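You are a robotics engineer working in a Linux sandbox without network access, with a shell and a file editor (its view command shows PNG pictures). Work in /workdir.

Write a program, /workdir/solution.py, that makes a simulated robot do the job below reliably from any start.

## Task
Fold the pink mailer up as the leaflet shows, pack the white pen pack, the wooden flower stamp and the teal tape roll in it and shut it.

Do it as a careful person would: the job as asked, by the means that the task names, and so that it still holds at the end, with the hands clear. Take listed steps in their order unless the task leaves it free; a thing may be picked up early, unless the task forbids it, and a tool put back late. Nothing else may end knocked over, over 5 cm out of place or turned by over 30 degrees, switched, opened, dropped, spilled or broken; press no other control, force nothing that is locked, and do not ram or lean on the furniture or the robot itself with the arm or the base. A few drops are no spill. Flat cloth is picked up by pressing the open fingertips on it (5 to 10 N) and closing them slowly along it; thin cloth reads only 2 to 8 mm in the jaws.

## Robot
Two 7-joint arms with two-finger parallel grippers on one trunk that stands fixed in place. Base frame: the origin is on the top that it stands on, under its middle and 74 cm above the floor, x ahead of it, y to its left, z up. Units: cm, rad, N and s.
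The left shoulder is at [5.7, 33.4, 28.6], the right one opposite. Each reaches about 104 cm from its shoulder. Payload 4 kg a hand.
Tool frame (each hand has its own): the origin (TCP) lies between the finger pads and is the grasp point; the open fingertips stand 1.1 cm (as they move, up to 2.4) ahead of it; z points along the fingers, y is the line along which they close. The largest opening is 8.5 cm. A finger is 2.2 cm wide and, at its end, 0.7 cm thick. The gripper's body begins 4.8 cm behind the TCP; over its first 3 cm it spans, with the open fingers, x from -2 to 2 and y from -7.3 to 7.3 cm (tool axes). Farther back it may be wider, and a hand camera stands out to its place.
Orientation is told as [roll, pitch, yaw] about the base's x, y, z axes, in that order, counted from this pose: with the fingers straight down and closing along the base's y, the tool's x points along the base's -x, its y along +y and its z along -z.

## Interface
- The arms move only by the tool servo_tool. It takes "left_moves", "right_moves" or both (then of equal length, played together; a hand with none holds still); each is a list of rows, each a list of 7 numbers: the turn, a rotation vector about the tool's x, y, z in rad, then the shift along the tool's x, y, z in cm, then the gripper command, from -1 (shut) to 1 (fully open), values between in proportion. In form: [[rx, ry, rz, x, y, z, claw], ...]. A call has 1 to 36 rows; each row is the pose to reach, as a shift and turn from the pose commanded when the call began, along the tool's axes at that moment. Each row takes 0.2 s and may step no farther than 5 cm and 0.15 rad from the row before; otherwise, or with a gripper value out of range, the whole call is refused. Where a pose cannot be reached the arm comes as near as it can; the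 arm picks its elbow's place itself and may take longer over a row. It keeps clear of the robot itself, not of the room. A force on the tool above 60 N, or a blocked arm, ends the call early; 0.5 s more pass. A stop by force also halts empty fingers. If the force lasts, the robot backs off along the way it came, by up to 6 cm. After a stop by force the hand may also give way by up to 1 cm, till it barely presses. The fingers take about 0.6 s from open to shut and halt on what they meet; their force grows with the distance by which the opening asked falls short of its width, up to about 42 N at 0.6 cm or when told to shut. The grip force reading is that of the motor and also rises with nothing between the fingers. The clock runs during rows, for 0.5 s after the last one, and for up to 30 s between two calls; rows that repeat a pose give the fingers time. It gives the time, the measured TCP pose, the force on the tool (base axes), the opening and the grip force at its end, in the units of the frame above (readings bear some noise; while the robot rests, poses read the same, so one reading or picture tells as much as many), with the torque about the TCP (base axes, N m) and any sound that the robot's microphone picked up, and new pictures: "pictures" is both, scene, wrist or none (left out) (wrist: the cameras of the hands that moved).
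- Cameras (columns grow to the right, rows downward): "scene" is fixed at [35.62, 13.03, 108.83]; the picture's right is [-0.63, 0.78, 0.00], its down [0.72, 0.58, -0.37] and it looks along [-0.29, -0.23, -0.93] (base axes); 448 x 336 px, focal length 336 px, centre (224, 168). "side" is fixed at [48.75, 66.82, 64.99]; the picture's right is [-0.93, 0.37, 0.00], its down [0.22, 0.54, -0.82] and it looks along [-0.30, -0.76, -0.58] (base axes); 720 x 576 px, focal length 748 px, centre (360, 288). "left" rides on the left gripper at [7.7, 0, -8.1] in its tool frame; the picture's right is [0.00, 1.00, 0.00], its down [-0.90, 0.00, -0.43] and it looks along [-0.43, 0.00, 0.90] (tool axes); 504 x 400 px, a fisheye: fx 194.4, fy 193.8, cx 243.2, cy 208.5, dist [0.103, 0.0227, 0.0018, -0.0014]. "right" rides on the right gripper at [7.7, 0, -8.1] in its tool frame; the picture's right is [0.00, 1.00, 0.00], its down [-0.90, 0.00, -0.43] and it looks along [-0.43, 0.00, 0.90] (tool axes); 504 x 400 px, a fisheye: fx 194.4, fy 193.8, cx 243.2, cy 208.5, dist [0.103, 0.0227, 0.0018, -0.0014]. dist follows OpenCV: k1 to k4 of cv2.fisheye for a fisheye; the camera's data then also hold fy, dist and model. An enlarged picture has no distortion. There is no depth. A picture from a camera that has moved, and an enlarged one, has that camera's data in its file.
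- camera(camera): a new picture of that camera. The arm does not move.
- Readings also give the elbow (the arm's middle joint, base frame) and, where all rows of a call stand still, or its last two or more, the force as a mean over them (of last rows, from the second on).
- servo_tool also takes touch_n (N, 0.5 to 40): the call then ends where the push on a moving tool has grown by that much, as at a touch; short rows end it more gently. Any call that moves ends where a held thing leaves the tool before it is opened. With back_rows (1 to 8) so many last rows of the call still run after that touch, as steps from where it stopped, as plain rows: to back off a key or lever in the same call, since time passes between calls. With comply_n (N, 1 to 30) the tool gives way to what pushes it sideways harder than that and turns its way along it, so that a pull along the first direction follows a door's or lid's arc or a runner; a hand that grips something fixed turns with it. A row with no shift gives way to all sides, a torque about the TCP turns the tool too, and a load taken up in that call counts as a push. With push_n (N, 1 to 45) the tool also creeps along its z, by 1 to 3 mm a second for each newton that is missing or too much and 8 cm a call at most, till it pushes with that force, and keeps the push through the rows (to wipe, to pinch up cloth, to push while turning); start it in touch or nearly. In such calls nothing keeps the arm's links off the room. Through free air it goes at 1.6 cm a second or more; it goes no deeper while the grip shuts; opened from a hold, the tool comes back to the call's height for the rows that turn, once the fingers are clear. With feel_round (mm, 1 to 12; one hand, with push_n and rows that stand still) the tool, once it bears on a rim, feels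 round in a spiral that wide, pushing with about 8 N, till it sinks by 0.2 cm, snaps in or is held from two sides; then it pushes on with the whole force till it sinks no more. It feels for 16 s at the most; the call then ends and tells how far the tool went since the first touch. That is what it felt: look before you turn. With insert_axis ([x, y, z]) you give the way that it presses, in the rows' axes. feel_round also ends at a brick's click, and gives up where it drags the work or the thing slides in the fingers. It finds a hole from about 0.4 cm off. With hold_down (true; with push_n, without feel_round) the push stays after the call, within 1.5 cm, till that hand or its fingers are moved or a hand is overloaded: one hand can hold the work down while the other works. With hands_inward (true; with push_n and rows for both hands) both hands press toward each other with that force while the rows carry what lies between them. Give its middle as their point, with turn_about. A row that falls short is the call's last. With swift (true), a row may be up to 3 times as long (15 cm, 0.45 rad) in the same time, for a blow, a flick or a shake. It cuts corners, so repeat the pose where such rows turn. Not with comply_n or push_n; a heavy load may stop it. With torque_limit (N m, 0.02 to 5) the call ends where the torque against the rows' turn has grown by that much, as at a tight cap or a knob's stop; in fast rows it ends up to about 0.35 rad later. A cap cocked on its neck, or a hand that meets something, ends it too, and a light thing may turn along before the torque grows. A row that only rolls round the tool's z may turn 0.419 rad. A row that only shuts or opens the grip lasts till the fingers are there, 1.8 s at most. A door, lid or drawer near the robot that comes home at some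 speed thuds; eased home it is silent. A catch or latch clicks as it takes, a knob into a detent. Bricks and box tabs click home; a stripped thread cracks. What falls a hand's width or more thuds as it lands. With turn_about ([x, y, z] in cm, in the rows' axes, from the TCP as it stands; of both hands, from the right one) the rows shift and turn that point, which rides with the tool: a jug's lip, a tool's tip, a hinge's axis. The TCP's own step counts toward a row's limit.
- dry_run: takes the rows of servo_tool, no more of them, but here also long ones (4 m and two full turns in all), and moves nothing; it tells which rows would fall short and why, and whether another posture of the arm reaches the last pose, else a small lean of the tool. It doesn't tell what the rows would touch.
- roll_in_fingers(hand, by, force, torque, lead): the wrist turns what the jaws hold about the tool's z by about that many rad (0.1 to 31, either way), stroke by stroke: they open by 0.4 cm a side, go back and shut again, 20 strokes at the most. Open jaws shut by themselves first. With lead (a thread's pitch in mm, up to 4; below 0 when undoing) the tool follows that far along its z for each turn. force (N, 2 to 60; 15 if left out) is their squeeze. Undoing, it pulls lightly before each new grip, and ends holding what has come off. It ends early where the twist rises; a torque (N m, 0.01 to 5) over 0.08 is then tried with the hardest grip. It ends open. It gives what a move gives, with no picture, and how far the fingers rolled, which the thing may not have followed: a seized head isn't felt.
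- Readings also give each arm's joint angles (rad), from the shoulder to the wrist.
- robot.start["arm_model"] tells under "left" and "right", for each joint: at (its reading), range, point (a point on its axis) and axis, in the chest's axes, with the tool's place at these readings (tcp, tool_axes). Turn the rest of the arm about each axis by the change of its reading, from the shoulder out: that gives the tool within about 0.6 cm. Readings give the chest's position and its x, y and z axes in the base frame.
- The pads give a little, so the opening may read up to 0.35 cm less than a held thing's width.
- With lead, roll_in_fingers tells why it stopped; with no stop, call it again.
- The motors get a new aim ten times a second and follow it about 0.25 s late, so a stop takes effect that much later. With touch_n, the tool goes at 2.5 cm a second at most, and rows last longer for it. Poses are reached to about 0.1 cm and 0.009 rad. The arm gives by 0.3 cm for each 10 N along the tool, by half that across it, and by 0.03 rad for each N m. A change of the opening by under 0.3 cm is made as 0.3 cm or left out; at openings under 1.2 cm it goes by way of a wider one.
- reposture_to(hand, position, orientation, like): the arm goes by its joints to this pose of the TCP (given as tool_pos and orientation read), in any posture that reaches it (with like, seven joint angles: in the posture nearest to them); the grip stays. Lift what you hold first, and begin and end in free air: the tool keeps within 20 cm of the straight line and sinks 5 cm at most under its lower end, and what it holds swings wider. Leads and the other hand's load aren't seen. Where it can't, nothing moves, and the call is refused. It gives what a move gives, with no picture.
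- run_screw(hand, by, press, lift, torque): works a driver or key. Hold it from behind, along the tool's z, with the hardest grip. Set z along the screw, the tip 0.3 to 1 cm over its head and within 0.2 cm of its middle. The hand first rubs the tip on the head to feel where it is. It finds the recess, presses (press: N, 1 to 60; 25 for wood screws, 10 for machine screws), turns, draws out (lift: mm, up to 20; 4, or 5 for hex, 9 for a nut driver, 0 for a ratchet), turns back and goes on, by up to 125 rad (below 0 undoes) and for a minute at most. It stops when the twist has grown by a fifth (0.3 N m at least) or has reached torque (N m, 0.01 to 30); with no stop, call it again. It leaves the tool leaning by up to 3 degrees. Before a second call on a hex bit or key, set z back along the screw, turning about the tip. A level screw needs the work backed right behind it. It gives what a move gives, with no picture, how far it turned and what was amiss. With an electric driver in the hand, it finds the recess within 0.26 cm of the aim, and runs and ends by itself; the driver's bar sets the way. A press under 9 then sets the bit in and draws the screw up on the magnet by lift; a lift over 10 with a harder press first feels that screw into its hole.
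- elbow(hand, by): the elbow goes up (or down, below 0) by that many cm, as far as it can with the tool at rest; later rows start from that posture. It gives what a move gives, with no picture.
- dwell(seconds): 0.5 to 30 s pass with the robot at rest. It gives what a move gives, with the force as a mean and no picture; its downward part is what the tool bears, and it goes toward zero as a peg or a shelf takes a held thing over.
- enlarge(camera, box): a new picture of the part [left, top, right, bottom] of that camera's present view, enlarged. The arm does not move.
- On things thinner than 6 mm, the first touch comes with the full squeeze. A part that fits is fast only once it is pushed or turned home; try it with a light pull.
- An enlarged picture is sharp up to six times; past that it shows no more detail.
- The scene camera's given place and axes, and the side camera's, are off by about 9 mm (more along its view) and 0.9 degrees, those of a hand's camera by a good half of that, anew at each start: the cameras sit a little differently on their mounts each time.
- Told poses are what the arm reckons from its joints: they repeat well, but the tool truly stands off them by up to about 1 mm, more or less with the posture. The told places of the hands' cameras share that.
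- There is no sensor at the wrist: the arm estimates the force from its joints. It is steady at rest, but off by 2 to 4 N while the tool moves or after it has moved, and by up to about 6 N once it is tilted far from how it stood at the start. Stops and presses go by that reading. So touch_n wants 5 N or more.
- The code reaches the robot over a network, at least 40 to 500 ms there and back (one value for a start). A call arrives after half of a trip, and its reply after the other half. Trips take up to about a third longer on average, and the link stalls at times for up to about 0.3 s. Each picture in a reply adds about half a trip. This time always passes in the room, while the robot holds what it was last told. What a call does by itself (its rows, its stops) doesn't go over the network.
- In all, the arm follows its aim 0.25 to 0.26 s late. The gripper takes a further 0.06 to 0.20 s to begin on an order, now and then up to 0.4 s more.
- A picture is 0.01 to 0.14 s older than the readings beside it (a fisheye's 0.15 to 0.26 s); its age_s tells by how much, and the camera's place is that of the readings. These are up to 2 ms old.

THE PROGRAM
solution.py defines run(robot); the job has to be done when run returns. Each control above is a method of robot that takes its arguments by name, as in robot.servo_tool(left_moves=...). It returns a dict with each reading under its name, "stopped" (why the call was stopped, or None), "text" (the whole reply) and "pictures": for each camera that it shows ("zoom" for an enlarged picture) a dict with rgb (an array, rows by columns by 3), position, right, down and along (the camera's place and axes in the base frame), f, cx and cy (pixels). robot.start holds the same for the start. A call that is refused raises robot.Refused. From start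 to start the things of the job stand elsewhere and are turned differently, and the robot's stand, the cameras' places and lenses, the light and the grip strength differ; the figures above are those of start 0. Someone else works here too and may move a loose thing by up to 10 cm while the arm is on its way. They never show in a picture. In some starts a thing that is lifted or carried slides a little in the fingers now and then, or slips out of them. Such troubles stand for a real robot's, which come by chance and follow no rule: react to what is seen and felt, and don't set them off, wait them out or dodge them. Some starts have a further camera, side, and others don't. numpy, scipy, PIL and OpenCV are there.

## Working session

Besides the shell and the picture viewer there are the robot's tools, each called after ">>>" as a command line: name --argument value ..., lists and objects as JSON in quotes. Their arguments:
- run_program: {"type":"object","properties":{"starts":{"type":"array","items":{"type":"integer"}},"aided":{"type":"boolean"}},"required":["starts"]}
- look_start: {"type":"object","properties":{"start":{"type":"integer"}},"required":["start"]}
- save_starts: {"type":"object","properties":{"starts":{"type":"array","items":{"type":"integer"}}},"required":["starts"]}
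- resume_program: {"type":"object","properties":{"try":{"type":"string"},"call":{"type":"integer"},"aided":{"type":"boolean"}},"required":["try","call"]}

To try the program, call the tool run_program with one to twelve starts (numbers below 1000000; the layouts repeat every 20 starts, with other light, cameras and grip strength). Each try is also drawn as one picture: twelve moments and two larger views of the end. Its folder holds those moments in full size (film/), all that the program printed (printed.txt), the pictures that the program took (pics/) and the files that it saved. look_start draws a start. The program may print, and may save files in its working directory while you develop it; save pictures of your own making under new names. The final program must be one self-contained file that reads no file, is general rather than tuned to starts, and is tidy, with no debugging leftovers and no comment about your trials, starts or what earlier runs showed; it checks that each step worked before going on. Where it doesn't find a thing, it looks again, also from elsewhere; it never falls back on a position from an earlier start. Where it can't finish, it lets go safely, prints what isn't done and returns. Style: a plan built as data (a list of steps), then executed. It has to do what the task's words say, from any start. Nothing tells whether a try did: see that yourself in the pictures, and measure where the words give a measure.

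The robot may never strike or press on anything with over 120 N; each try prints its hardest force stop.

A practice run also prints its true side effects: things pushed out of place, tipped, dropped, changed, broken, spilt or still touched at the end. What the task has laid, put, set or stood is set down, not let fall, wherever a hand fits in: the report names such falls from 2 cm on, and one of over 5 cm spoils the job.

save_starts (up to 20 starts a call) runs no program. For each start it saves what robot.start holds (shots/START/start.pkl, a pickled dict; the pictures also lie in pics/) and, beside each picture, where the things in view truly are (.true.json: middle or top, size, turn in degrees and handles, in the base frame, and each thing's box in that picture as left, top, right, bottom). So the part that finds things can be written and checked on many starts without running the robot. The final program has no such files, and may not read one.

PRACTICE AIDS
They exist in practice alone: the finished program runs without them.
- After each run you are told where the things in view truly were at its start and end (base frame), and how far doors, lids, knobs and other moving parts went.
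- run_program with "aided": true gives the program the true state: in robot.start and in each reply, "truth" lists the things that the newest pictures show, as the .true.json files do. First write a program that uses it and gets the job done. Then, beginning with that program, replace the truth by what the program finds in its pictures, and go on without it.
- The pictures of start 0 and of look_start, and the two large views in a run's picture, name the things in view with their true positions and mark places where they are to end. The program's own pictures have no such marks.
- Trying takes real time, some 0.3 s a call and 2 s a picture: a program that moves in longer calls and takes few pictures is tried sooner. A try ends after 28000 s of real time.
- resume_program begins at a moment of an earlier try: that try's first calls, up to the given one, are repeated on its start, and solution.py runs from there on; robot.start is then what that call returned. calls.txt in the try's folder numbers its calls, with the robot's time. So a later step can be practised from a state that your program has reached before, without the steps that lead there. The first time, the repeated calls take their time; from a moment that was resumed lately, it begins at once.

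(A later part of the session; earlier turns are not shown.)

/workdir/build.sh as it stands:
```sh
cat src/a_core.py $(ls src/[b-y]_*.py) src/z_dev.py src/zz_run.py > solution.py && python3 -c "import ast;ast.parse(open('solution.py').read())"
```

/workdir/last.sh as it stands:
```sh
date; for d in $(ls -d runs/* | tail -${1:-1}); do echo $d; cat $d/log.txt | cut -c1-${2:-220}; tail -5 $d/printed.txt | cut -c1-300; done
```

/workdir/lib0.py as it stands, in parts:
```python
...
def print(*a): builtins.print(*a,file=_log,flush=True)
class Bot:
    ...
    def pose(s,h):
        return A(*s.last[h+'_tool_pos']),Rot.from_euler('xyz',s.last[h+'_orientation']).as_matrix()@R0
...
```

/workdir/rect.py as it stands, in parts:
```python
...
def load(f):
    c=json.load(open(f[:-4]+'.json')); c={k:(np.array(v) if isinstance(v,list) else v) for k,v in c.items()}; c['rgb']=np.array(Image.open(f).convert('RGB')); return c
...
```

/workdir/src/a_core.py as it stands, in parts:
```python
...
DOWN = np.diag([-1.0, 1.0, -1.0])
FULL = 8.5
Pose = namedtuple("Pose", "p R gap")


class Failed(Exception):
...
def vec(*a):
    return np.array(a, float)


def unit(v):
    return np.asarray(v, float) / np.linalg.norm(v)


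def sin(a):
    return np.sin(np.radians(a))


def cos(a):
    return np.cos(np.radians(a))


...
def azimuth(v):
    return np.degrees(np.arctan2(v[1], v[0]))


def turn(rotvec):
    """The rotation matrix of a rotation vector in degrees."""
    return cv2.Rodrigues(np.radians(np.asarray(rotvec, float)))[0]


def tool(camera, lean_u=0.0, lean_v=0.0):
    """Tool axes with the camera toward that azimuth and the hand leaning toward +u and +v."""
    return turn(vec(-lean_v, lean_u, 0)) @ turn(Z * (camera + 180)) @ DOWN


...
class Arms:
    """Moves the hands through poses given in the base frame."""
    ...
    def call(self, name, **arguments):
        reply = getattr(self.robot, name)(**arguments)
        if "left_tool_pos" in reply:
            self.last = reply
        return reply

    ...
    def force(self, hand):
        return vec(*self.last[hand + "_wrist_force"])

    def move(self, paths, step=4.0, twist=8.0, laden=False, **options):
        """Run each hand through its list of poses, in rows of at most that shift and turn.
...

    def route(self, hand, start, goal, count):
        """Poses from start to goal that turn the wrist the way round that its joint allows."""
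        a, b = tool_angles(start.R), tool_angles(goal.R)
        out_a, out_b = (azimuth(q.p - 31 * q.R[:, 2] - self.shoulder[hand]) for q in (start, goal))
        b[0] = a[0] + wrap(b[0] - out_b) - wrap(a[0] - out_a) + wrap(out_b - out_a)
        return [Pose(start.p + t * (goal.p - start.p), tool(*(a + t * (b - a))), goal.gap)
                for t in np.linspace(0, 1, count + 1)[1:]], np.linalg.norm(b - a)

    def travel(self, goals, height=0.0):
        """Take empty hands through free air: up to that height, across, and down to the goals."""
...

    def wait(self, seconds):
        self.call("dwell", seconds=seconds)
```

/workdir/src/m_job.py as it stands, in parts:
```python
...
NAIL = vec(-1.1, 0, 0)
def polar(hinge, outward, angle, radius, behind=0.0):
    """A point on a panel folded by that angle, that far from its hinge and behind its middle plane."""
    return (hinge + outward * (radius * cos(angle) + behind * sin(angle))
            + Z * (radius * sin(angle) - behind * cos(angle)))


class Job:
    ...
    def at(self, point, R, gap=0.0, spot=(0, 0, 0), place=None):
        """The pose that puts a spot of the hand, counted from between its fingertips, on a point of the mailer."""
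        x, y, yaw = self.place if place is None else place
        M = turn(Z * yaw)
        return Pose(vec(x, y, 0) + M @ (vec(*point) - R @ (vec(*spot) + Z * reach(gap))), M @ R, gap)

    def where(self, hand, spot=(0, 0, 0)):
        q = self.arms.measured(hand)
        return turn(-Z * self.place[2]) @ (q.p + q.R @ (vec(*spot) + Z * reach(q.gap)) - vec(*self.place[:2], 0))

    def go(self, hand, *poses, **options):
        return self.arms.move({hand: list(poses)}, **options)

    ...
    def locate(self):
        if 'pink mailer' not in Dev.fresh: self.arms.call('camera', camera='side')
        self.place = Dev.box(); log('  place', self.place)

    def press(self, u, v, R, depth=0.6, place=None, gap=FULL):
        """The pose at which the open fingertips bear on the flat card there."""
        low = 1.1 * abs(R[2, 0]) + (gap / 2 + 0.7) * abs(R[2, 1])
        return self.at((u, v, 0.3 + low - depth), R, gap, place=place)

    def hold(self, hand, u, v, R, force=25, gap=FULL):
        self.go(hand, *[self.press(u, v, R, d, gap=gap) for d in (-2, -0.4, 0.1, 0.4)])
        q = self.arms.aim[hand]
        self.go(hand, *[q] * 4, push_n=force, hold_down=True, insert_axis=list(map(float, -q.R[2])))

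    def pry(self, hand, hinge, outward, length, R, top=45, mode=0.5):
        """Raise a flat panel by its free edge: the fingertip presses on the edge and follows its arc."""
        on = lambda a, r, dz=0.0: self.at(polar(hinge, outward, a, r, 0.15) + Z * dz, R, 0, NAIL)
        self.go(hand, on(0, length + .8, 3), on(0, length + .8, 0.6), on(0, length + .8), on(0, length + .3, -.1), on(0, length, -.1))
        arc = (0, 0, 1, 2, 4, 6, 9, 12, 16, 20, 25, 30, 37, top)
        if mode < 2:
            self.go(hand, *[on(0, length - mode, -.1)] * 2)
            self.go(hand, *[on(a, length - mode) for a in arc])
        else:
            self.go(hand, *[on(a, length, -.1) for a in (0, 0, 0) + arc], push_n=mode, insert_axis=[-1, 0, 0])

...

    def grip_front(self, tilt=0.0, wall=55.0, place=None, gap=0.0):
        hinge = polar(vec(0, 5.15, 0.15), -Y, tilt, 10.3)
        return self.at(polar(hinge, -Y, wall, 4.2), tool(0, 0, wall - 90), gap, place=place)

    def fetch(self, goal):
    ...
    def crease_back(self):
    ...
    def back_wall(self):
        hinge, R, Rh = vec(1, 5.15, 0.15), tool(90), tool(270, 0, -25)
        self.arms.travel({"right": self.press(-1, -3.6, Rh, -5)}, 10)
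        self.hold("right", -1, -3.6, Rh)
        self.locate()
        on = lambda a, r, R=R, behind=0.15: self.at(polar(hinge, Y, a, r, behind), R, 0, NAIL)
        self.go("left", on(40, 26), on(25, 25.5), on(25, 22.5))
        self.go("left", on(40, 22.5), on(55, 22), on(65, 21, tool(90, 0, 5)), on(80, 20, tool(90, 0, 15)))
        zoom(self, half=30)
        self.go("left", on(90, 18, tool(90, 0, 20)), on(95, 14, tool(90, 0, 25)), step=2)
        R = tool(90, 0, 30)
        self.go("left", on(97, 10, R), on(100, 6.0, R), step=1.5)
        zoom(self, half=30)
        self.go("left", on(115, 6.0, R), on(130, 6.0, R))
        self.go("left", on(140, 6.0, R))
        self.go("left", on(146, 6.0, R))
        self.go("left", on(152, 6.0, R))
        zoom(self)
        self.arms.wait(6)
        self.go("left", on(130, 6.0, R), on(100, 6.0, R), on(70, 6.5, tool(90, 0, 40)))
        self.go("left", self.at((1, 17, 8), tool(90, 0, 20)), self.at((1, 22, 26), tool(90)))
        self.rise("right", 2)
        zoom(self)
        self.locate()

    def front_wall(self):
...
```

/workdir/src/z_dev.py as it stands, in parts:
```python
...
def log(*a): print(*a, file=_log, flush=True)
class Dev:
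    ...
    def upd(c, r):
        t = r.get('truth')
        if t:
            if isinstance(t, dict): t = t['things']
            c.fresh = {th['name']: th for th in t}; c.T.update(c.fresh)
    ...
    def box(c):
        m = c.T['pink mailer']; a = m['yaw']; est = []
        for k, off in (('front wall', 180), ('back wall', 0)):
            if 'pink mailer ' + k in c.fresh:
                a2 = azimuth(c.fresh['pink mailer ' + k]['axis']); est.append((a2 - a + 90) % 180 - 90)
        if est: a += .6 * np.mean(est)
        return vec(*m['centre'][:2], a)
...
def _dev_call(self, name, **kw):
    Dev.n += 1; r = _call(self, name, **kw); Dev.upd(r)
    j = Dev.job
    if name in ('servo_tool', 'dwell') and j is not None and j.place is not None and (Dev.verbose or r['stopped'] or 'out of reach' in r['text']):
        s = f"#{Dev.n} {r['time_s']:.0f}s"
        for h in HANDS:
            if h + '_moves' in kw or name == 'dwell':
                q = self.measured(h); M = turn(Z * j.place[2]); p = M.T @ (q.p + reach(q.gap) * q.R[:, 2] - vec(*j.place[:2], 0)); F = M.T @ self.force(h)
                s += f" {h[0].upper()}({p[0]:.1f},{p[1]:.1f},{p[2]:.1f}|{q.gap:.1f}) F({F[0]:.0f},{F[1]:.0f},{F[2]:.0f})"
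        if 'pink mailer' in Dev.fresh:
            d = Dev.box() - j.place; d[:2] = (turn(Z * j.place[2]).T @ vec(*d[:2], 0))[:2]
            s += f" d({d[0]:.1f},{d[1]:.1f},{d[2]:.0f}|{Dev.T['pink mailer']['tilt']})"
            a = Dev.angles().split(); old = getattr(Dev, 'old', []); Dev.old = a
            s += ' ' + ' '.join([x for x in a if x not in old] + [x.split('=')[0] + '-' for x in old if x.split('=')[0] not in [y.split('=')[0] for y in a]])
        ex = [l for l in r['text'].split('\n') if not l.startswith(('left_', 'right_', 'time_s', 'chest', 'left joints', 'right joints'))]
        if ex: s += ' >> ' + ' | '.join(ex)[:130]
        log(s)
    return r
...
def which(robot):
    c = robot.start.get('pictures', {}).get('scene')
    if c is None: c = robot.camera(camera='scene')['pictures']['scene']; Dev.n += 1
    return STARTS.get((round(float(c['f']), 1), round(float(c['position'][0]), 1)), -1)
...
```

View /workdir/v/m.png

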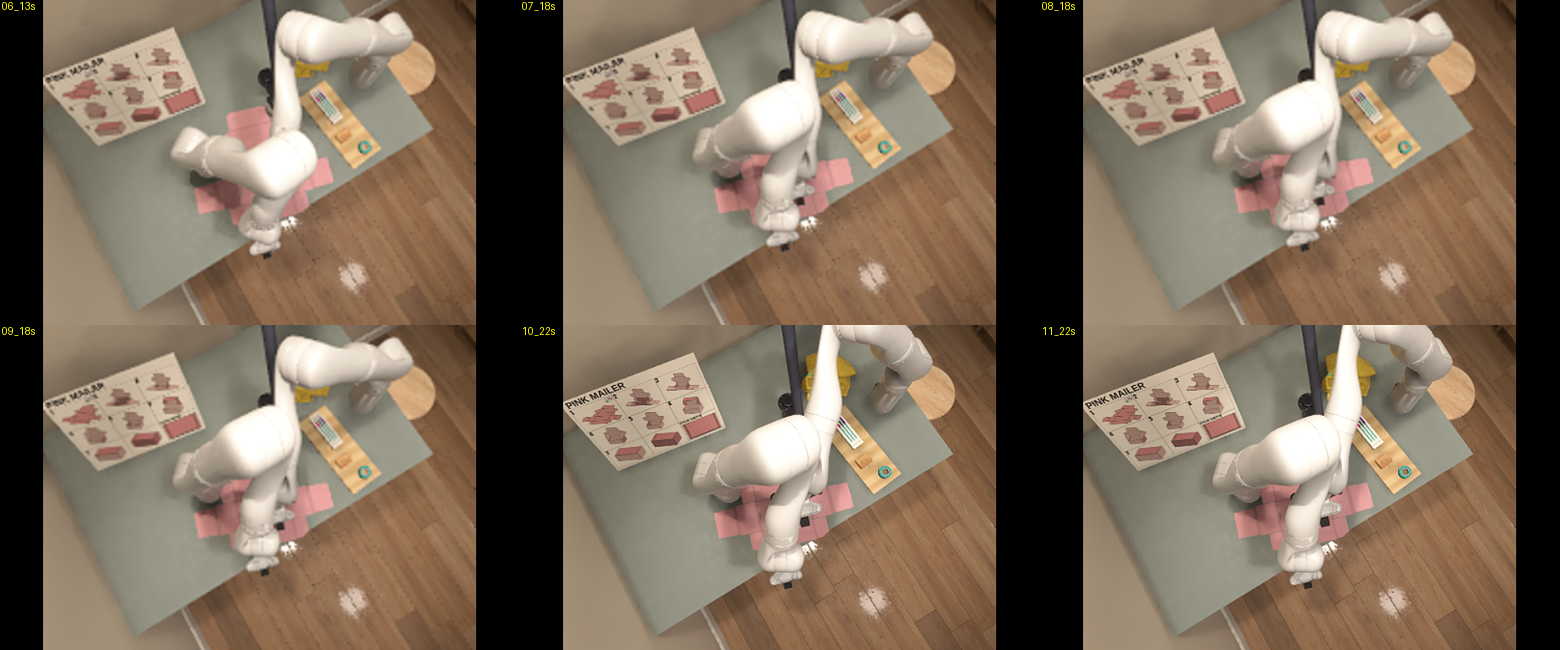

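```bash
cd /workdir && cat > src/zz_run.py <<'E'
def run(robot):
    Dev.upd(robot.start); t0 = _time.time(); S = which(robot)
    j = Job(robot); Dev.job = j
    try:
        j.locate(); Dev.verbose = False
        j.arms.travel({"right": Pose(vec(42, -32, 22), tool(0), FULL), "left": Pose(vec(36, 0, 22), tool(0), FULL)})
        hinge, Rh = vec(-3, -5.15, 0.15), tool(90, 0, 10)
        j.arms.travel({"left": j.press(0, 4, Rh, -3)}, 12)
        j.hold("left", 0, 4, Rh, 30)
        PAD = vec(0, 4.26, 0)
        C = [('x', tool(270), 0, NAIL, .5, .1), ('x', tool(270), 0, NAIL, .25, .1), ('x', tool(270), 0, NAIL, .9, .1), ('xfast', tool(270), 0, NAIL, .5, 1),
             ('xtoward', tool(270, 0, 5), 0, NAIL, .5, .1), ('xaway', tool(270, 0, -3), 0, NAIL, .5, .1)] if S == 7 else [
             ('pad', tool(0, 0, -5), FULL, PAD, .5, .1), ('pad', tool(0, 0, -15), FULL, PAD, .5, .1), ('padfast', tool(0, 0, -5), FULL, PAD, .5, 1), ('back', tool(0), 0, vec(0, -.75, 0), .5, .1),
             ('corner', tool(300), 0, vec(-1.1, -.75, 0), .5, .1), ('xside', tool(270, -10, 0), 0, vec(-1.1, .75, 0), .5, .1)]
        for name, R, gap, spot, I, st in C:
            j.place = Dev.box(); L = 7.25
            up = {'xaway': .1, 'pad': .06 if abs(R[2, 1]) < .2 else .17}.get(name, 0)
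            on = lambda a, r, dz=0.0: j.at(polar(hinge, -Y, a, r, 0.15) + Z * (dz + up), R, gap, spot)
            j.arms.travel({"right": on(0, L + 1, 2)})
            j.go("right", on(0, L + .8, .5), on(0, L + .8, -.1), on(0, L + .3, -.1), on(0, L, -.1), on(0, L - I, -.1))
            s = f"{name} I={I} st={st}"
            M = turn(Z * j.place[2])
            def rec():
                p = j.where("right", spot); F = M.T @ j.arms.force("right"); a = Dev.T['pink mailer front wall']['now']
                return f" | v{p[1]:.2f} z{p[2]:.2f} card{7.25 * sin(a):.2f} F{F[1]:.0f},{F[2]:.0f}"
            s += rec()
            for a in (1.5, 4, 9):
                j.go("right", on(a, L - I), step=st); s += rec()
            log(s)
            j.go("right", on(9, L + 1))
    except Exception: log(_tb.format_exc()[-400:])
    log('real', _time.time() - t0)
E
sh build.sh
```

```text
(no output)
```

>>> run_program --starts '[7,27]' --aided true

```text
start 7: the program ran to its end; ended at 71 s after 40 calls; force stops 0; side effects: mailer is still touched; picture: runs/014_start7/film.png
truly, at the start (base frame, cm): pink mailer middle [22.4, -19.7, 0.2], turned 72.0 degrees; white pen pack middle [9.0, 14.7, 1.8], turned 95.0 degrees; pink mailer inside top [22.0, -19.5, 0.3], turned 72.0 degrees; wooden flower stamp middle [21.9, 14.0, 1.8], turned -175.0 degrees; teal tape roll middle [29.3, 18.2, 1.7], turned 95.0 degrees; pink mailer right inner wall middle [28.6, 0.2, 0.2], turned to 0.0 degrees (shut 90.0, open 0.0); pink mailer right wall top middle [27.5, -3.5, 0.2], turned to 0.0 degrees (shut 90.0, open 0.0); pink mailer front wall middle [30.7, -22.3, 0.2], turned to -0.0 degrees (shut 90.0, open 0.0); pink mailer right front ear middle [34.0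, -11.5, 0.2], turned to -0.0 degrees (shut 90.0, open 0.0); pink mailer right outer wall middle [26.3, -7.3, 0.2], turned to -0.0 degrees (shut 90.0, open 0.0); pink mailer left front ear middle [27.2, -33.0, 0.2], turned to -0.0 degrees (shut 90.0, open 0.0); order board middle [17.0, 15.5, 0.5], turned 95.0 degrees; pink mailer right back ear middle [17.5, -6.3, 0.2], turned to 0.0 degrees (shut 90.0, open 0.0); pink mailer left outer wall middle [18.4, -32.1, 0.2], turned to -0.0 degrees (shut 90.0, open 0.0); pink mailer left wall top middle [17.2, -35.9, 0.2], turned to 0.0 degrees (shut 90.0, open 0.0)
truly, at the end (base frame, cm): pink mailer middle [22.3, -19.8, 0.2], turned 72.0 degrees; white pen pack middle [9.0, 14.7, 1.8], turned 95.0 degrees; pink mailer inside top [21.9, -19.7, 0.3], turned 72.0 degrees; wooden flower stamp middle [21.9, 14.0, 1.8], turned -175.0 degrees; teal tape roll middle [29.3, 18.2, 1.7], turned 95.0 degrees; pink mailer back wall middle [13.9, -17.1, 0.2], turned to 0.1 degrees (shut 90.0, open 0.0); pink mailer front wall middle [30.6, -22.5, 0.2], turned to 0.8 degrees (shut 90.0, open 0.0); pink mailer left front ear middle [27.1, -33.2, 0.2], turned to -0.0 degrees (shut 90.0, open 0.0); pink mailer left back ear middle [10.6, -27.9, 0.2], turned to 0.0 degrees (shut 90.0, open 0.0); pink mailer right back ear middle [17.5, -6.4, 0.2], turned to 0.1 degrees (shut 90.0, open 0.0); pink mailer lid middle [5.7, -14.5, 0.2], turned to 0.3 degrees (shut 90.0, open 0.0); pink mailer left outer wall middle [18.3, -32.2, 0.2], turned to 0.1 degrees (shut 90.0, open 0.0); pink mailer right outer wall middle [26.2, -7.4, 0.2], turned to 0.4 degrees (shut 90.0, open 0.0); pink mailer right front ear middle [33.9, -11.7, 0.2], turned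 to -0.0 degrees (shut 90.0, open 0.0); pink mailer left lid wing middle [2.4, -24.9, 0.2], turned to -0.0 degrees (shut 90.0, open 0.0); pink mailer right lid wing middle [9.1, -4.2, 0.2], turned to -0.0 degrees (shut 90.0, open 0.0)
truly, parts that move: pink mailer right inner wall turns from 90 (shut) to 0 (open) degrees: 0 at the start, 0 to 0 on the way, 0 at the end; pink mailer right wall top turns from 90 (shut) to 0 (open) degrees: 0 at the start, 0 to 0 on the way, 0 at the end; pink mailer front wall turns from 90 (shut) to 0 (open) degrees: -0 at the start, -0 to 3.8 on the way, 0.8 at the end; pink mailer right front ear turns from 90 (shut) to 0 (open) degrees: -0 at the start, -0 to -0 on the way, -0 at the end; pink mailer right outer wall turns from 90 (shut) to 0 (open) degrees: -0 at the start, -0 to 0.6 on the way, 0.4 at the end; pink mailer left front ear turns from 90 (shut) to 0 (open) degrees: -0 at the start, -0 to -0 on the way, -0 at the end; pink mailer right back ear turns from 90 (shut) to 0 (open) degrees: 0 at the start, 0 to 0.1 on the way, 0.1 at the end; pink mailer left outer wall turns from 90 (shut) to 0 (open) degrees: -0 at the start, -0 to 0.3 on the way, 0.1 at the end

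start 27: the program ran to its end; ended at 65 s after 40 calls; force stops 0; side effects: mailer is still touched; picture: runs/014_start27/film.png
truly, at the start (base frame, cm): pink mailer middle [22.4, -19.7, 0.2], turned 72.0 degrees; white pen pack middle [9.0, 14.7, 1.8], turned 95.0 degrees; pink mailer inside top [22.0, -19.5, 0.3], turned 72.0 degrees; wooden flower stamp middle [21.9, 14.0, 1.8], turned -175.0 degrees; teal tape roll middle [29.3, 18.2, 1.7], turned 95.0 degrees; pink mailer front wall middle [30.7, -22.3, 0.2], turned to -0.0 degrees (shut 90.0, open 0.0); pink mailer right front ear middle [34.0, -11.5, 0.2], turned to -0.0 degrees (shut 90.0, open 0.0); pink mailer right inner wall middle [28.6, 0.2, 0.2], turned to 0.0 degrees (shut 90.0, open 0.0); pink mailer left front ear middle [27.2, -33.0, 0.2], turned to -0.0 degrees (shut 90.0, open 0.0); pink mailer right wall top middle [27.5, -3.5, 0.2], turned to 0.0 degrees (shut 90.0, open 0.0); order board middle [17.0, 15.5, 0.5], turned 95.0 degrees; pink mailer right outer wall middle [26.3, -7.3, 0.2], turned to -0.0 degrees (shut 90.0, open 0.0); pink mailer left outer wall middle [18.4, -32.1, 0.2], turned to -0.0 degrees (shut 90.0, open 0.0); pink mailer left wall top middle [17.2, -35.9, 0.2], turned to 0.0 degrees (shut 90.0, open 0.0); pink mailer right back ear middle [17.5, -6.3, 0.2], turned to 0.0 degrees (shut 90.0, open 0.0); pink mailer left inner wall middle [16.1, -39.6, 0.2], turned to 0.0 degrees (shut 90.0, open 0.0)
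truly, at the end (base frame, cm): pink mailer middle [22.4, -19.8, 0.2], turned 72.0 degrees; white pen pack middle [9.0, 14.7, 1.8], turned 95.0 degrees; pink mailer inside top [22.0, -19.7, 0.3], turned 72.0 degrees; wooden flower stamp middle [21.9, 14.0, 1.8], turned -175.0 degrees; teal tape roll middle [29.3, 18.2, 1.7], turned 95.0 degrees; pink mailer back wall middle [14.0, -17.2, 0.2], turned to 0.1 degrees (shut 90.0, open 0.0); pink mailer front wall middle [30.7, -22.5, 0.2], turned to 0.8 degrees (shut 90.0, open 0.0); pink mailer left front ear middle [27.2, -33.2, 0.2], turned to -0.0 degrees (shut 90.0, open 0.0); pink mailer left back ear middle [10.7, -28.0, 0.2], turned to 0.1 degrees (shut 90.0, open 0.0); pink mailer right back ear middle [17.5, -6.5, 0.2], turned to 0.1 degrees (shut 90.0, open 0.0); pink mailer lid middle [5.7, -14.6, 0.2], turned to 0.3 degrees (shut 90.0, open 0.0); pink mailer left outer wall middle [18.4, -32.2, 0.2], turned to 0.2 degrees (shut 90.0, open 0.0); pink mailer right outer wall middle [26.3, -7.5, 0.2], turned to 0.4 degrees (shut 90.0, open 0.0); pink mailer right front ear middle [34.0, -11.7, 0.2], turned to -0.0 degrees (shut 90.0, open 0.0); pink mailer left lid wing middle [2.5, -25.0, 0.2], turned to -0.0 degrees (shut 90.0, open 0.0); pink mailer right lid wing middle [9.1, -4.2, 0.2], turned to -0.0 degrees (shut 90.0, open 0.0)
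truly, parts that move: pink mailer front wall turns from 90 (shut) to 0 (open) degrees: -0 at the start, -0 to 3.7 on the way, 0.8 at the end; pink mailer right front ear turns from 90 (shut) to 0 (open) degrees: -0 at the start, -0 to -0 on the way, -0 at the end; pink mailer right inner wall turns from 90 (shut) to 0 (open) degrees: 0 at the start, 0 to 0 on the way, 0 at the end; pink mailer left front ear turns from 90 (shut) to 0 (open) degrees: -0 at the start, -0 to -0 on the way, -0 at the end; pink mailer right wall top turns from 90 (shut) to 0 (open) degrees: 0 at the start, 0 to 0 on the way, 0 at the end; pink mailer right outer wall turns from 90 (shut) to 0 (open) degrees: -0 at the start, -0 to 0.6 on the way, 0.4 at the end; pink mailer left outer wall turns from 90 (shut) to 0 (open) degrees: -0 at the start, -0 to 0.4 on the way, 0.2 at the end; pink mailer left wall top turns from 90 (shut) to 0 (open) degrees: 0 at the start, 0 to 0 on the way, -0 at the end
```

```bash
cd /workdir && sh last.sh 2 190
```

```text
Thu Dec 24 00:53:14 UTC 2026
runs/014_start27
  place [ 22.4  -19.7   72.28]
pad I=0.5 st=0.1 | v-12.34 z0.06 card0.04 F-7,-1 | v-12.32 z0.26 card0.19 F-8,-0 | v-12.33 z0.54 card0.28 F-9,1 | v-12.28 z1.19 card0.47 F-7,-1
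pad I=0.5 st=0.1 | v-12.29 z0.17 card0.09 F-6,-0 | v-12.29 z0.35 card0.16 F-6,-1 | v-12.26 z0.67 card0.28 F-6,-1 | v-12.23 z1.28 card0.42 F-3,-1
padfast I=0.5 st=1 | v-12.33 z0.02 card0.08 F-5,3 | v-12.34 z0.20 card0.13 F-7,-0 | v-12.31 z0.49 card0.23 F-6,-0 | v-12.31 z1.10 card0.40 F-9,-0
back I=0.5 st=0.1 | v-12.20 z-0.03 card0.09 F-5,3 | v-12.18 z0.12 card0.11 F-5,-0 | v-12.17 z0.47 card0.23 F-5,-1 | v-12.13 z1.04 card0.35 F-5,-1
corner I=0.5 st=0.1 | v-12.25 z-0.03 card0.10 F-5,5 | v-12.21 z0.13 card0.10 F-5,0 | v-12.21 z0.41 card0.19 F-5,-2 | v-12.16 z1.01 card0.33 F-5,-1
xside I=0.5 st=0.1 | v-12.40 z-0.09 card0.11 F-6,-2 | v-12.37 z0.23 card0.15 F-6,-2 | v-12.37 z0.52 card0.24 F-6,-2 | v-12.34 z1.14 card0.37 F-6,-1
real 164.4859344959259
runs/014_start7
  place [ 22.4  -19.7   72.28]
x I=0.5 st=0.1 | v-12.39 z-0.02 card-0.00 F-6,4 | v-12.40 z0.19 card0.11 F-6,1 | v-12.38 z0.49 card0.18 F-4,-1 | v-12.35 z1.09 card0.32 F-5,-0
x I=0.25 st=0.1 | v-12.50 z-0.00 card0.10 F-5,3 | v-12.47 z0.22 card0.13 F-4,2 | v-12.48 z0.46 card0.19 F-4,-0 | v-12.43 z1.10 card0.33 F-5,-0
x I=0.9 st=0.1 | v-12.47 z-0.00 card0.10 F-13,0 | v-12.44 z0.25 card0.19 F-14,-0 | v-12.39 z0.53 card0.29 F-13,-0 | v-12.37 z1.06 card0.48 F-15,-2
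xfast I=0.5 st=1 | v-12.42 z-0.02 card0.06 F-9,2 | v-12.40 z0.24 card0.15 F-8,1 | v-12.41 z0.51 card0.23 F-8,0 | v-12.36 z1.10 card0.34 F-8,0
xtoward I=0.5 st=0.1 | v-12.43 z-0.01 card0.10 F-9,-2 | v-12.41 z0.25 card0.20 F-10,-1 | v-12.41 z0.57 card0.32 F-10,-0 | v-12.36 z1.15 card0.44 F-10,-0
xaway I=0.5 st=0.1 | v-12.43 z0.08 card0.06 F-7,4 | v-12.41 z0.25 card0.09 F-8,3 | v-12.41 z0.55 card0.19 F-8,1 | v-12.34 z1.18 card0.35 F-6,0
real 191.87229800224304
```

```bash
cd /workdir && python3 - <<'E'
s=open('src/zz_run.py').read()
s=s.replace('j.press(0, 4, Rh, -3)','j.press(0, -1, Rh, -3)').replace('j.hold("left", 0, 4, Rh, 30)','j.hold("left", 0, -1, Rh, 30)').replace('tool(90, 0, 10)','tool(90, 0, 15)')
s=s.replace('''            for a in (1.5, 4, 9):
                j.go("right", on(a, L - I), step=st); s += rec()
''','''            for a in (4, 9):
                j.go("right", on(a, L - I), step=st); s += rec()
            j.arms.wait(2); s += rec()
            if (name, R, gap) [0] == C[-1][0]:
                for a in (15, 22, 30, 38, 46):
                    j.go("right", on(a, L - I), step=st); s += rec()
''')
s=s.replace("('xaway', tool(270, 0, -3), 0, NAIL, .5, .1)]","('xx', tool(270), 0, NAIL, .9, 1)]").replace("('xside', tool(270, -10, 0), 0, vec(-1.1, .75, 0), .5, .1)]","('padx', tool(0, 0, -5), FULL, PAD, .9, 1)]")
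s=s.replace("F{F[1]:.0f},{F[2]:.0f}","F{F[1]:.0f},{F[2]:.0f} t{Dev.T['pink mailer']['tilt']}")
open('src/zz_run.py','w').write(s)
E
sh build.sh
```

```text
(no output)
```

>>> run_program --starts '[7,27]' --aided true

```text
start 7: the program ran to its end; ended at 85 s after 45 calls; force stops 0; side effects: mailer is still touched; picture: runs/015_start7/film.png
truly, at the start (base frame, cm): pink mailer middle [22.4, -19.7, 0.2], turned 72.0 degrees; white pen pack middle [9.0, 14.7, 1.8], turned 95.0 degrees; pink mailer inside top [22.0, -19.5, 0.3], turned 72.0 degrees; wooden flower stamp middle [21.9, 14.0, 1.8], turned -175.0 degrees; teal tape roll middle [29.3, 18.2, 1.7], turned 95.0 degrees; pink mailer right inner wall middle [28.6, 0.2, 0.2], turned to 0.0 degrees (shut 90.0, open 0.0); pink mailer right wall top middle [27.5, -3.5, 0.2], turned to 0.0 degrees (shut 90.0, open 0.0); pink mailer front wall middle [30.7, -22.3, 0.2], turned to -0.0 degrees (shut 90.0, open 0.0); pink mailer right front ear middle [34.0, -11.5, 0.2], turned to -0.0 degrees (shut 90.0, open 0.0); pink mailer right outer wall middle [26.3, -7.3, 0.2], turned to -0.0 degrees (shut 90.0, open 0.0); pink mailer left front ear middle [27.2, -33.0, 0.2], turned to -0.0 degrees (shut 90.0, open 0.0); order board middle [17.0, 15.5, 0.5], turned 95.0 degrees; pink mailer right back ear middle [17.5, -6.3, 0.2], turned to 0.0 degrees (shut 90.0, open 0.0); pink mailer left outer wall middle [18.4, -32.1, 0.2], turned to -0.0 degrees (shut 90.0, open 0.0); pink mailer left wall top middle [17.2, -35.9, 0.2], turned to 0.0 degrees (shut 90.0, open 0.0)
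truly, at the end (base frame, cm): pink mailer middle [22.2, -19.7, 0.2], turned 72.0 degrees; white pen pack middle [9.0, 14.7, 1.8], turned 95.0 degrees; pink mailer inside top [21.8, -19.6, 0.3], turned 72.0 degrees; wooden flower stamp middle [21.9, 14.0, 1.8], turned -175.0 degrees; teal tape roll middle [29.3, 18.2, 1.7], turned 95.0 degrees; pink mailer front wall middle [30.4, -22.4, 1.2], turned to 17.6 degrees (shut 90.0, open 0.0); pink mailer back wall middle [13.8, -17.0, 0.2], turned to 0.0 degrees (shut 90.0, open 0.0); pink mailer left front ear middle [26.8, -33.1, 1.2], turned to 0.0 degrees (shut 90.0, open 0.0); pink mailer left outer wall middle [18.2, -32.1, 0.2], turned to 0.0 degrees (shut 90.0, open 0.0); pink mailer right outer wall middle [26.2, -7.4, 0.2], turned to 0.0 degrees (shut 90.0, open 0.0); pink mailer right front ear middle [33.8, -11.6, 1.2], turned to 0.0 degrees (shut 90.0, open 0.0); pink mailer left back ear middle [10.5, -27.8, 0.2], turned to 0.0 degrees (shut 90.0, open 0.0); pink mailer right back ear middle [17.5, -6.4, 0.2], turned to 0.0 degrees (shut 90.0, open 0.0); pink mailer left wall top middle [17.0, -35.9, 0.2], turned to -0.0 degrees (shut 90.0, open 0.0); pink mailer right wall top middle [27.4, -3.6, 0.2], turned to -0.0 degrees (shut 90.0, open 0.0); pink mailer lid middle [5.6, -14.4, 0.2], turned to -0.0 degrees (shut 90.0, open 0.0)
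truly, parts that move: pink mailer right inner wall turns from 90 (shut) to 0 (open) degrees: 0 at the start, 0 to 0 on the way, 0 at the end; pink mailer right wall top turns from 90 (shut) to 0 (open) degrees: 0 at the start, 0 to 0 on the way, -0 at the end; pink mailer front wall turns from 90 (shut) to 0 (open) degrees: -0 at the start, -0 to 41.6 on the way, 17.6 at the end; pink mailer right front ear turns from 90 (shut) to 0 (open) degrees: -0 at the start, -0 to -0 on the way, 0 at the end; pink mailer right outer wall turns from 90 (shut) to 0 (open) degrees: -0 at the start, -0 to -0 on the way, 0 at the end; pink mailer left front ear turns from 90 (shut) to 0 (open) degrees: -0 at the start, -0 to -0 on the way, 0 at the end; pink mailer right back ear turns from 90 (shut) to 0 (open) degrees: 0 at the start, 0 to 0 on the way, 0 at the end; pink mailer left outer wall turns from 90 (shut) to 0 (open) degrees: -0 at the start, -0 to -0 on the way, 0 at the end

start 27: the program ran to its end; ended at 83 s after 46 calls; force stops 0; side effects: mailer is still touched; picture: runs/015_start27/film.png
truly, at the start (base frame, cm): pink mailer middle [22.4, -19.7, 0.2], turned 72.0 degrees; white pen pack middle [9.0, 14.7, 1.8], turned 95.0 degrees; pink mailer inside top [22.0, -19.5, 0.3], turned 72.0 degrees; wooden flower stamp middle [21.9, 14.0, 1.8], turned -175.0 degrees; teal tape roll middle [29.3, 18.2, 1.7], turned 95.0 degrees; pink mailer front wall middle [30.7, -22.3, 0.2], turned to -0.0 degrees (shut 90.0, open 0.0); pink mailer right front ear middle [34.0, -11.5, 0.2], turned to -0.0 degrees (shut 90.0, open 0.0); pink mailer right inner wall middle [28.6, 0.2, 0.2], turned to 0.0 degrees (shut 90.0, open 0.0); pink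 mailer left front ear middle [27.2, -33.0, 0.2], turned to -0.0 degrees (shut 90.0, open 0.0); pink mailer right wall top middle [27.5, -3.5, 0.2], turned to 0.0 degrees (shut 90.0, open 0.0); order board middle [17.0, 15.5, 0.5], turned 95.0 degrees; pink mailer right outer wall middle [26.3, -7.3, 0.2], turned to -0.0 degrees (shut 90.0, open 0.0); pink mailer left outer wall middle [18.4, -32.1, 0.2], turned to -0.0 degrees (shut 90.0, open 0.0); pink mailer left wall top middle [17.2, -35.9, 0.2], turned to 0.0 degrees (shut 90.0, open 0.0); pink mailer right back ear middle [17.5, -6.3, 0.2], turned to 0.0 degrees (shut 90.0, open 0.0); pink mailer left inner wall middle [16.1, -39.6, 0.2], turned to 0.0 degrees (shut 90.0, open 0.0)
truly, at the end (base frame, cm): pink mailer middle [21.8, -20.1, 0.2], turned 72.0 degrees; white pen pack middle [9.0, 14.7, 1.8], turned 95.0 degrees; pink mailer inside top [21.4, -20.0, 0.3], turned 72.0 degrees; wooden flower stamp middle [21.9, 14.0, 1.8], turned -175.0 degrees; teal tape roll middle [29.3, 18.2, 1.7], turned 95.0 degrees; pink mailer front wall middle [30.1, -22.8, 0.2], turned to 0.3 degrees (shut 90.0, open 0.0); pink mailer left front ear middle [26.6, -33.5, 0.2], turned to 0.4 degrees (shut 90.0, open 0.0); pink mailer back wall middle [13.4, -17.4, 0.2], turned to 0.1 degrees (shut 90.0, open 0.0); pink mailer left outer wall middle [17.8, -32.5, 0.2], turned to 0.6 degrees (shut 90.0, open 0.0); pink mailer right outer wall middle [25.7, -7.8, 0.2], turned to 0.4 degrees (shut 90.0, open 0.0); pink mailer right front ear middle [33.5, -12.0, 0.2], turned to 0.1 degrees (shut 90.0, open 0.0); pink mailer left back ear middle [10.1, -28.2, 0.2], turned to 0.5 degrees (shut 90.0, open 0.0); pink mailer right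 back ear middle [17.0, -6.7, 0.2], turned to 0.1 degrees (shut 90.0, open 0.0); pink mailer left wall top middle [16.6, -36.3, 0.2], turned to -0.1 degrees (shut 90.0, open 0.0); pink mailer right wall top middle [27.0, -4.0, 0.2], turned to -0.1 degrees (shut 90.0, open 0.0); pink mailer lid middle [5.2, -14.8, 0.2], turned to -0.2 degrees (shut 90.0, open 0.0)
truly, parts that move: pink mailer front wall turns from 90 (shut) to 0 (open) degrees: -0 at the start, -0 to 9.3 on the way, 0.3 at the end; pink mailer right front ear turns from 90 (shut) to 0 (open) degrees: -0 at the start, -0 to 0.1 on the way, 0.1 at the end; pink mailer right inner wall turns from 90 (shut) to 0 (open) degrees: 0 at the start, 0 to 0 on the way, 0 at the end; pink mailer left front ear turns from 90 (shut) to 0 (open) degrees: -0 at the start, -0 to 0.4 on the way, 0.4 at the end; pink mailer right wall top turns from 90 (shut) to 0 (open) degrees: 0 at the start, -0.1 to 0 on the way, -0.1 at the end; pink mailer right outer wall turns from 90 (shut) to 0 (open) degrees: -0 at the start, -0 to 0.5 on the way, 0.4 at the end; pink mailer left outer wall turns from 90 (shut) to 0 (open) degrees: -0 at the start, -0 to 0.6 on the way, 0.6 at the end; pink mailer left wall top turns from 90 (shut) to 0 (open) degrees: 0 at the start, -0.1 to 0 on the way, -0.1 at the end
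```

```bash
cd /workdir && sh last.sh 2 390
```

```text
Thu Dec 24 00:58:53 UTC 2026
runs/015_start27
  place [ 22.4  -19.7   72.28]
pad I=0.5 st=0.1 | v-12.34 z0.02 card0.06 F-7,-1 t0 | v-12.32 z0.47 card0.49 F-8,-4 t0 | v-12.25 z1.13 card1.16 F-7,-2 t0 | v-12.26 z1.14 card1.17 F-7,-2 t0
pad I=0.5 st=0.1 | v-12.39 z0.14 card0.05 F-4,-0 t0 | v-12.34 z0.68 card0.58 F-3,-2 t0 | v-12.26 z1.27 card1.16 F-5,-1 t0 | v-12.26 z1.28 card1.16 F-5,-1 t0
padfast I=0.5 st=1 | v-12.42 z-0.00 card0.00 F-9,3 t0 | v-12.44 z0.38 card0.37 F-9,-3 t0 | v-12.33 z0.97 card0.97 F-8,-4 t0 | v-12.33 z0.97 card0.97 F-8,-4 t0
back I=0.5 st=0.1 | v-12.29 z-0.02 card0.00 F-6,2 t0 | v-12.28 z0.43 card0.47 F-5,-1 t0 | v-12.19 z0.98 card1.02 F-5,-1 t0 | v-12.20 z0.99 card1.02 F-5,-1 t0
corner I=0.5 st=0.1 | v-12.28 z-0.03 card0.00 F-8,4 t0 | v-12.26 z0.43 card0.44 F-7,-0 t0 | v-12.20 z1.00 card1.03 F-6,-1 t0 | v-12.20 z1.01 card1.03 F-6,-1 t0
#38 72s R(-2.8,-8.7,0.7|8.4) F(-4,-9,-8) d(-0.1,0.3,-0|0)  >> stopped in row 1 (left hand): the held thing left the tool; the commanded pose is now the measured one
padx I=0.9 st=1 | v-12.71 z0.06 card0.00 F-22,2 t0 | v-12.44 z0.06 card0.04 F-20,-9 t0 | v-12.17 z0.60 card0.04 F-22,-16 t0 | v-12.16 z0.61 card0.04 F-22,-17 t0 | v-12.07 z1.17 card0.04 F-23,-21 t0 | v-12.00 z1.85 card0.04 F-26,-23 t0 | v-11.77 z2.60 card0.04 F-29,-26 t0 | v-11.69 z3.34 card0.04 F-33,-25 t0 | v-11.77 z4.10 card0.04 F-34,-26 t0
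real 216.79882311820984
runs/015_start7
  place [ 22.4  -19.7   72.28]
x I=0.5 st=0.1 | v-12.38 z-0.01 card0.00 F-7,3 t0 | v-12.37 z0.48 card0.48 F-5,-2 t0 | v-12.31 z1.00 card1.02 F-5,-3 t0 | v-12.31 z1.00 card1.02 F-5,-3 t0
x I=0.25 st=0.1 | v-12.48 z-0.01 card0.00 F-4,4 t0 | v-12.46 z0.47 card0.49 F-4,-1 t0 | v-12.43 z1.06 card1.01 F-5,-0 t0 | v-12.43 z1.07 card1.01 F-5,-0 t0
x I=0.9 st=0.1 | v-12.47 z-0.00 card0.04 F-15,0 t0 | v-12.41 z0.50 card0.51 F-14,-1 t0 | v-12.34 z1.06 card1.10 F-13,-1 t0 | v-12.33 z1.07 card1.10 F-13,-1 t0
xfast I=0.5 st=1 | v-12.41 z-0.00 card0.00 F-7,3 t0 | v-12.40 z0.49 card0.51 F-9,-0 t0 | v-12.35 z1.05 card1.07 F-7,-3 t0 | v-12.34 z1.05 card1.07 F-7,-3 t0
xtoward I=0.5 st=0.1 | v-12.45 z-0.04 card0.00 F-8,1 t0 | v-12.43 z0.50 card0.53 F-8,1 t0 | v-12.37 z1.10 card1.12 F-8,0 t0 | v-12.36 z1.10 card1.12 F-8,0 t0
xx I=0.9 st=1 | v-12.44 z0.02 card0.01 F-15,1 t0 | v-12.39 z0.51 card0.52 F-13,1 t0 | v-12.31 z1.02 card1.05 F-10,0 t0 | v-12.30 z1.02 card1.05 F-10,0 t0 | v-12.19 z1.63 card1.66 F-12,-0 t0 | v-11.96 z2.44 card2.46 F-14,-1 t0 | v-11.59 z3.29 card3.28 F-14,3 t0 | v-11.11 z4.15 card4.11 F-12,5 t0 | v-10.58 z4.84 card4.81 F-13,5 t0
real 243.21271347999573
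```

```bash
cd /workdir && python3 - <<'E'
import pickle
s=pickle.load(open('shots/7/start.pkl','rb'))
m=s['arm_model']; print(m.keys())
for h in ('left','right'):
    print(h,{k:v for k,v in m[h].items() if k!='joints'})
    for j in m[h]['joints']: print(j)
print({k:v for k,v in s.items() if k not in('arm_model','pictures','text','truth')})
import glob
for n in (0,2,3,12,22,33): 
    s=pickle.load(open(f'shots/{n}/start.pkl','rb')); print(s['chest position'],s['left_tool_pos'],s['right_tool_pos'],s['left_joint angles'],s['right_joint angles'])
E
```

```text
dict_keys(['left', 'right'])
left {'at': [0.13142, 0.40038, -0.54542, 1.5317, 0.21328, 1.2692, 2.43648], 'range': [[-3.05433, 3.05433], [-2.19911, 2.19911], [-3.05433, 3.05433], [0.03491, 2.53073], [-3.05433, 3.05433], [-2.04204, 2.04204], [-3.05433, 3.05433]], 'point': [[6.0, 33.0, -12.83], [6.07, 33.53, 0.0], [14.28, 33.09, 19.38], [22.04, 31.52, 38.88], [36.82, 18.11, 32.82], [44.51, 11.54, 29.68], [44.5, 11.53, 12.93]], 'axis': [[0.0, 0.0, -1.0], [0.1311, 0.9914, 0.0], [0.3863, -0.0511, 0.9209], [0.5856, 0.785, -0.2021], [0.7272, -0.619, -0.2969], [0.6482, 0.7615, 0.0], [0.0002, -0.0001, -1.0]], 'slides': [False, False, False, False, False, False, False], 'tcp': [44.5, 11.53, -1.27], 'tool_axes': [[-1.0, 0.0001, -0.0002], [0.0001, 1.0, -0.0001], [0.0002, -0.0001, -1.0]]}Traceback (most recent call last):
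  File "<stdin>", line 6, in <module>
KeyError: 'joints'
```

```bash
cd /workdir && python3 - <<'E'
import pickle
s=pickle.load(open('shots/7/start.pkl','rb'))
print({k:v for k,v in s.items() if k not in('arm_model','pictures','text','truth')})
for n in (0,2,3,12,22,33): 
    s=pickle.load(open(f'shots/{n}/start.pkl','rb')); print(s['chest position'],s['left_tool_pos'],s['right_tool_pos'],s['left_joint angles'],s['right_joint angles'])
E
grep -h "^rep" runs/*/printed.txt runs/*/log.txt | head -5; grep -h -B1 -A1 repost runs/003_start2/calls.txt | cut -c1-150 | head; head -c 600 runs/004_start2/printed.txt
```

```text
{'stopped': None, 'time_s': 0.0, 'left_tool_pos': [44.51, 11.54, 27.32], 'left_orientation': [0.0, 0.0, 0.0], 'left_wrist_force': [0.0, 0.0, 0.0], 'left_ft_torque': [0.0, 0.0, 0.0], 'left_gripper_width': 8.53, 'left_grip_force': 0.1, 'left_joint angles': [0.131, 0.4, -0.545, 1.532, 0.213, 1.269, 2.436], 'left_elbow': [22.0, 31.49, 67.49], 'right_tool_pos': [47.43, -26.46, 31.9], 'right_orientation': [0.002, 0.0, 0.0], 'right_wrist_force': [0.0, 0.0, 0.0], 'right_ft_torque': [0.0, 0.0, 0.0], 'right_gripper_width': 8.53, 'right_grip_force': 0.1, 'right_joint angles': [-0.632, 0.592, -1.354, 1.478, 0.576, 1.527, 2.433], 'right_elbow': [23.9, -47.41, 63.8], 'chest position': [-0.0, -0.01, 28.59], 'chest axes': [[1.0, 0.0, 0.0], [0.0, 1.0, 0.0], [0.0, 0.0, 1.0]]}
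[-0.0, -0.01, 28.58] [47.99, 25.35, 31.48] [45.02, -9.29, 28.36] [-0.599, 0.689, -1.468, 1.463, 0.684, 1.59, 2.32] [0.148, 0.442, -0.606, 1.454, 0.253, 1.325, 2.372]
[-0.01, -0.0, 28.58] [47.95, 25.5, 33.22] [45.5, -6.59, 28.78] [-0.595, 0.625, -1.4, 1.421, 0.614, 1.593, 2.389] [0.403, 0.433, -0.286, 1.384, 0.12, 1.34, 2.452]
[0.02, -0.02, 28.58] [46.57, 27.97, 27.26] [45.19, -8.33, 28.45] [-0.541, 0.426, -0.956, 1.627, 0.361, 1.278, 2.663] [0.258, 0.431, -0.463, 1.429, 0.194, 1.325, 2.412]
[-0.01, 0.01, 28.58] [40.27, 36.6, 32.87] [45.47, -6.82, 23.69] [1.901, -0.602, 1.351, 1.726, 0.588, 1.564, 2.539] [0.339, 0.48, -0.377, 1.499, 0.183, 1.197, 2.398]
[-0.01, -0.01, 28.58] [45.93, 29.05, 28.69] [44.35, -12.16, 31.78] [-0.63, 0.422, -1.049, 1.618, 0.375, 1.319, 2.667] [0.007, 0.396, -0.731, 1.435, 0.264, 1.412, 2.402]
[0.0, 0.0, 28.58] [44.24, 12.34, 27.86] [44.11, -31.66, 27.25] [0.087, 0.387, -0.581, 1.541, 0.216, 1.279, 2.443] [-0.869, 0.733, -1.602, 1.705, 0.735, 1.489, 2.327]
```

```bash
cd /workdir && python3 - <<'E'
s=open('src/a_core.py').read()
a=s.index("    def route("); b=s.index("    def wait(")
s=s[:a]+'''    def posture(self, hand, pose):
        """Joint angles that reach the pose with the elbow up and swung a little outward."""
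        line = pose.p - WRIST * pose.R[:, 2] - self.shoulder[hand]
        d, n = np.linalg.norm(line), unit(line)
        up = turn(n * SWIVEL[hand]) @ unit(Z - n[2] * n)
        along = np.clip((UPPER_ARM ** 2 + d ** 2 - FOREARM ** 2) / (2 * UPPER_ARM * d), -1, 1)
        upper = along * n + np.sqrt(1 - along ** 2) * up
        R, joints = np.eye(3), []
        for link in (upper, unit(line - UPPER_ARM * upper), pose.R[:, 2]):
            local = R.T @ link
            joints += [azimuth(local), np.degrees(np.arccos(np.clip(local[2], -1, 1)))]
            R = R @ turn(Z * joints[-2]) @ turn(Y * joints[-1])
        return np.radians([-joints[0], *joints[1:], azimuth(-R.T @ pose.R[:, 0])])

    def travel(self, hand, goal, height=0.0):
        """Take a hand through free air: up to that height, across, and down to the goal."""
        start, end = (q._replace(p=vec(*q.p[:2], max(q.p[2], height))) for q in (self.aim[hand], goal))
        joints = self.posture(hand, end)
        if np.abs(joints - self.last[hand + "_joint angles"]).max() < 0.7:
            return self.move({hand: [start, end, goal]}, step=4.8)
        self.move({hand: [start]}, step=4.8)
        self.call("reposture_to", hand=hand, position=end.p.tolist(), like=joints.tolist(),
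                  orientation=Rotation.from_matrix(end.R @ DOWN).as_euler("xyz").tolist())
        self.aim[hand] = end._replace(gap=start.gap)
        return self.move({hand: [end, goal]}, step=4.8)

'''+s[b:]
s=s.replace('FULL = 8.5\n','FULL = 8.5\nUPPER_ARM, FOREARM, WRIST = 42.1, 31.4, 31.0\nSWIVEL = {"left": -15.0, "right": 25.0}\n')
open('src/a_core.py','w').write(s)
import re
s=open('src/m_job.py').read()
a=s.index("    def pry("); b=s.index("    def grip_front(")
s=s[:a]+'''    def pry(self, hand, hinge, outward, length, R, top=48, spot=NAIL):
        """Raise a flat panel by its free edge: the fingertip presses on the edge and follows its arc."""
        on = lambda a, r, dz=0.0: self.at(polar(hinge, outward, a, r, 0.15) + Z * dz, R, 0, spot)
        self.go(hand, on(0, length + .8, 3), on(0, length + .8, 0.6), on(0, length + .8, -.05), on(0, length + .4, -.05))
        free = self.arms.force(hand)
        r = length - 0.6
        for _ in range(4):
            self.go(hand, on(0, r, -.05), step=0.3)
            push = (self.arms.force(hand) - free) @ turn(Z * self.place[2]) @ outward
            if push > 11:
                break
            r -= min(0.45, (14 - push) / 18)
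        edge = (self.where(hand, spot) - hinge) @ outward
        lead = outward * (edge - r)
        self.go(hand, *[self.at(polar(hinge, outward, a, edge - 0.3 * sin(a), 0.15) - lead * cos(a), R, 0, spot)
                        for a in (1, 3, 6, 10, 15, 20, 26, 33, 40, top)])

    def start_front(self):
        hinge, R, Rh = vec(3, -5.15, 0.15), tool(270), tool(270, 0, 12)
        self.arms.travel("left", self.press(0, -0.5, Rh, -3), 16)
        self.arms.travel("right", self.at(polar(hinge, -Y, 0, 8.1) + 4 * Z, R, 0, NAIL), 14)
        self.hold("left", 0, -0.5, Rh, 30)
        self.locate()
        self.pry("right", hinge, -Y, 7.25, R)
        self.go("right", self.at(polar(hinge, -Y, 35, 10), R, 0, NAIL))

'''+s[b:]
s=re.sub(r'travel\(\{("\w+"): (.*)\}',r'travel(\1, \2',s)
open('src/m_job.py','w').write(s)
s=open('src/z_dev.py').read()
s=s.replace("if name in ('servo_tool', 'dwell') and","if name == 'reposture_to': log(f\"#{Dev.n} {r['time_s']:.0f}s rep\", kw['hand'], np.abs(vec(*r[kw['hand'] + '_joint angles']) - kw['like']).max().round(2), r['stopped'] or '')\n    if name in ('servo_tool', 'dwell') and")
s=s.replace("(Dev.verbose or r['stopped']","(Dev.verbose and not Dev.quiet or r['stopped']")
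s+='''Dev.quiet = False
def _quiet(f):
    def g(*a, **k):
        old = Dev.quiet; Dev.quiet = True
        try: return f(*a, **k)
        finally: Dev.quiet = old
    return g
Arms.travel = _quiet(Arms.travel)
'''
open('src/z_dev.py','w').write(s)
E
cat > src/zz_run.py <<'E'
def run(robot):
    Dev.upd(robot.start); t0 = _time.time(); S = which(robot)
    j = Job(robot); Dev.job = j
    try:
        j.locate()
        j.arms.travel("right", Pose(vec(42, -32, 25), tool(0), FULL)); j.arms.travel("left", Pose(vec(36, 5, 25), tool(0), FULL))
        j.start_front()
        j.fetch((23.5, -17, 85))
        j.crease_back()
        j.back_wall()
        j.front_wall()
    except Exception as e: log(repr(e), [(f.name, f.lineno) for f in _tb.extract_tb(e.__traceback__)][1:4])
    log('real', _time.time() - t0)
E
sh build.sh
```

```text
(no output)
```

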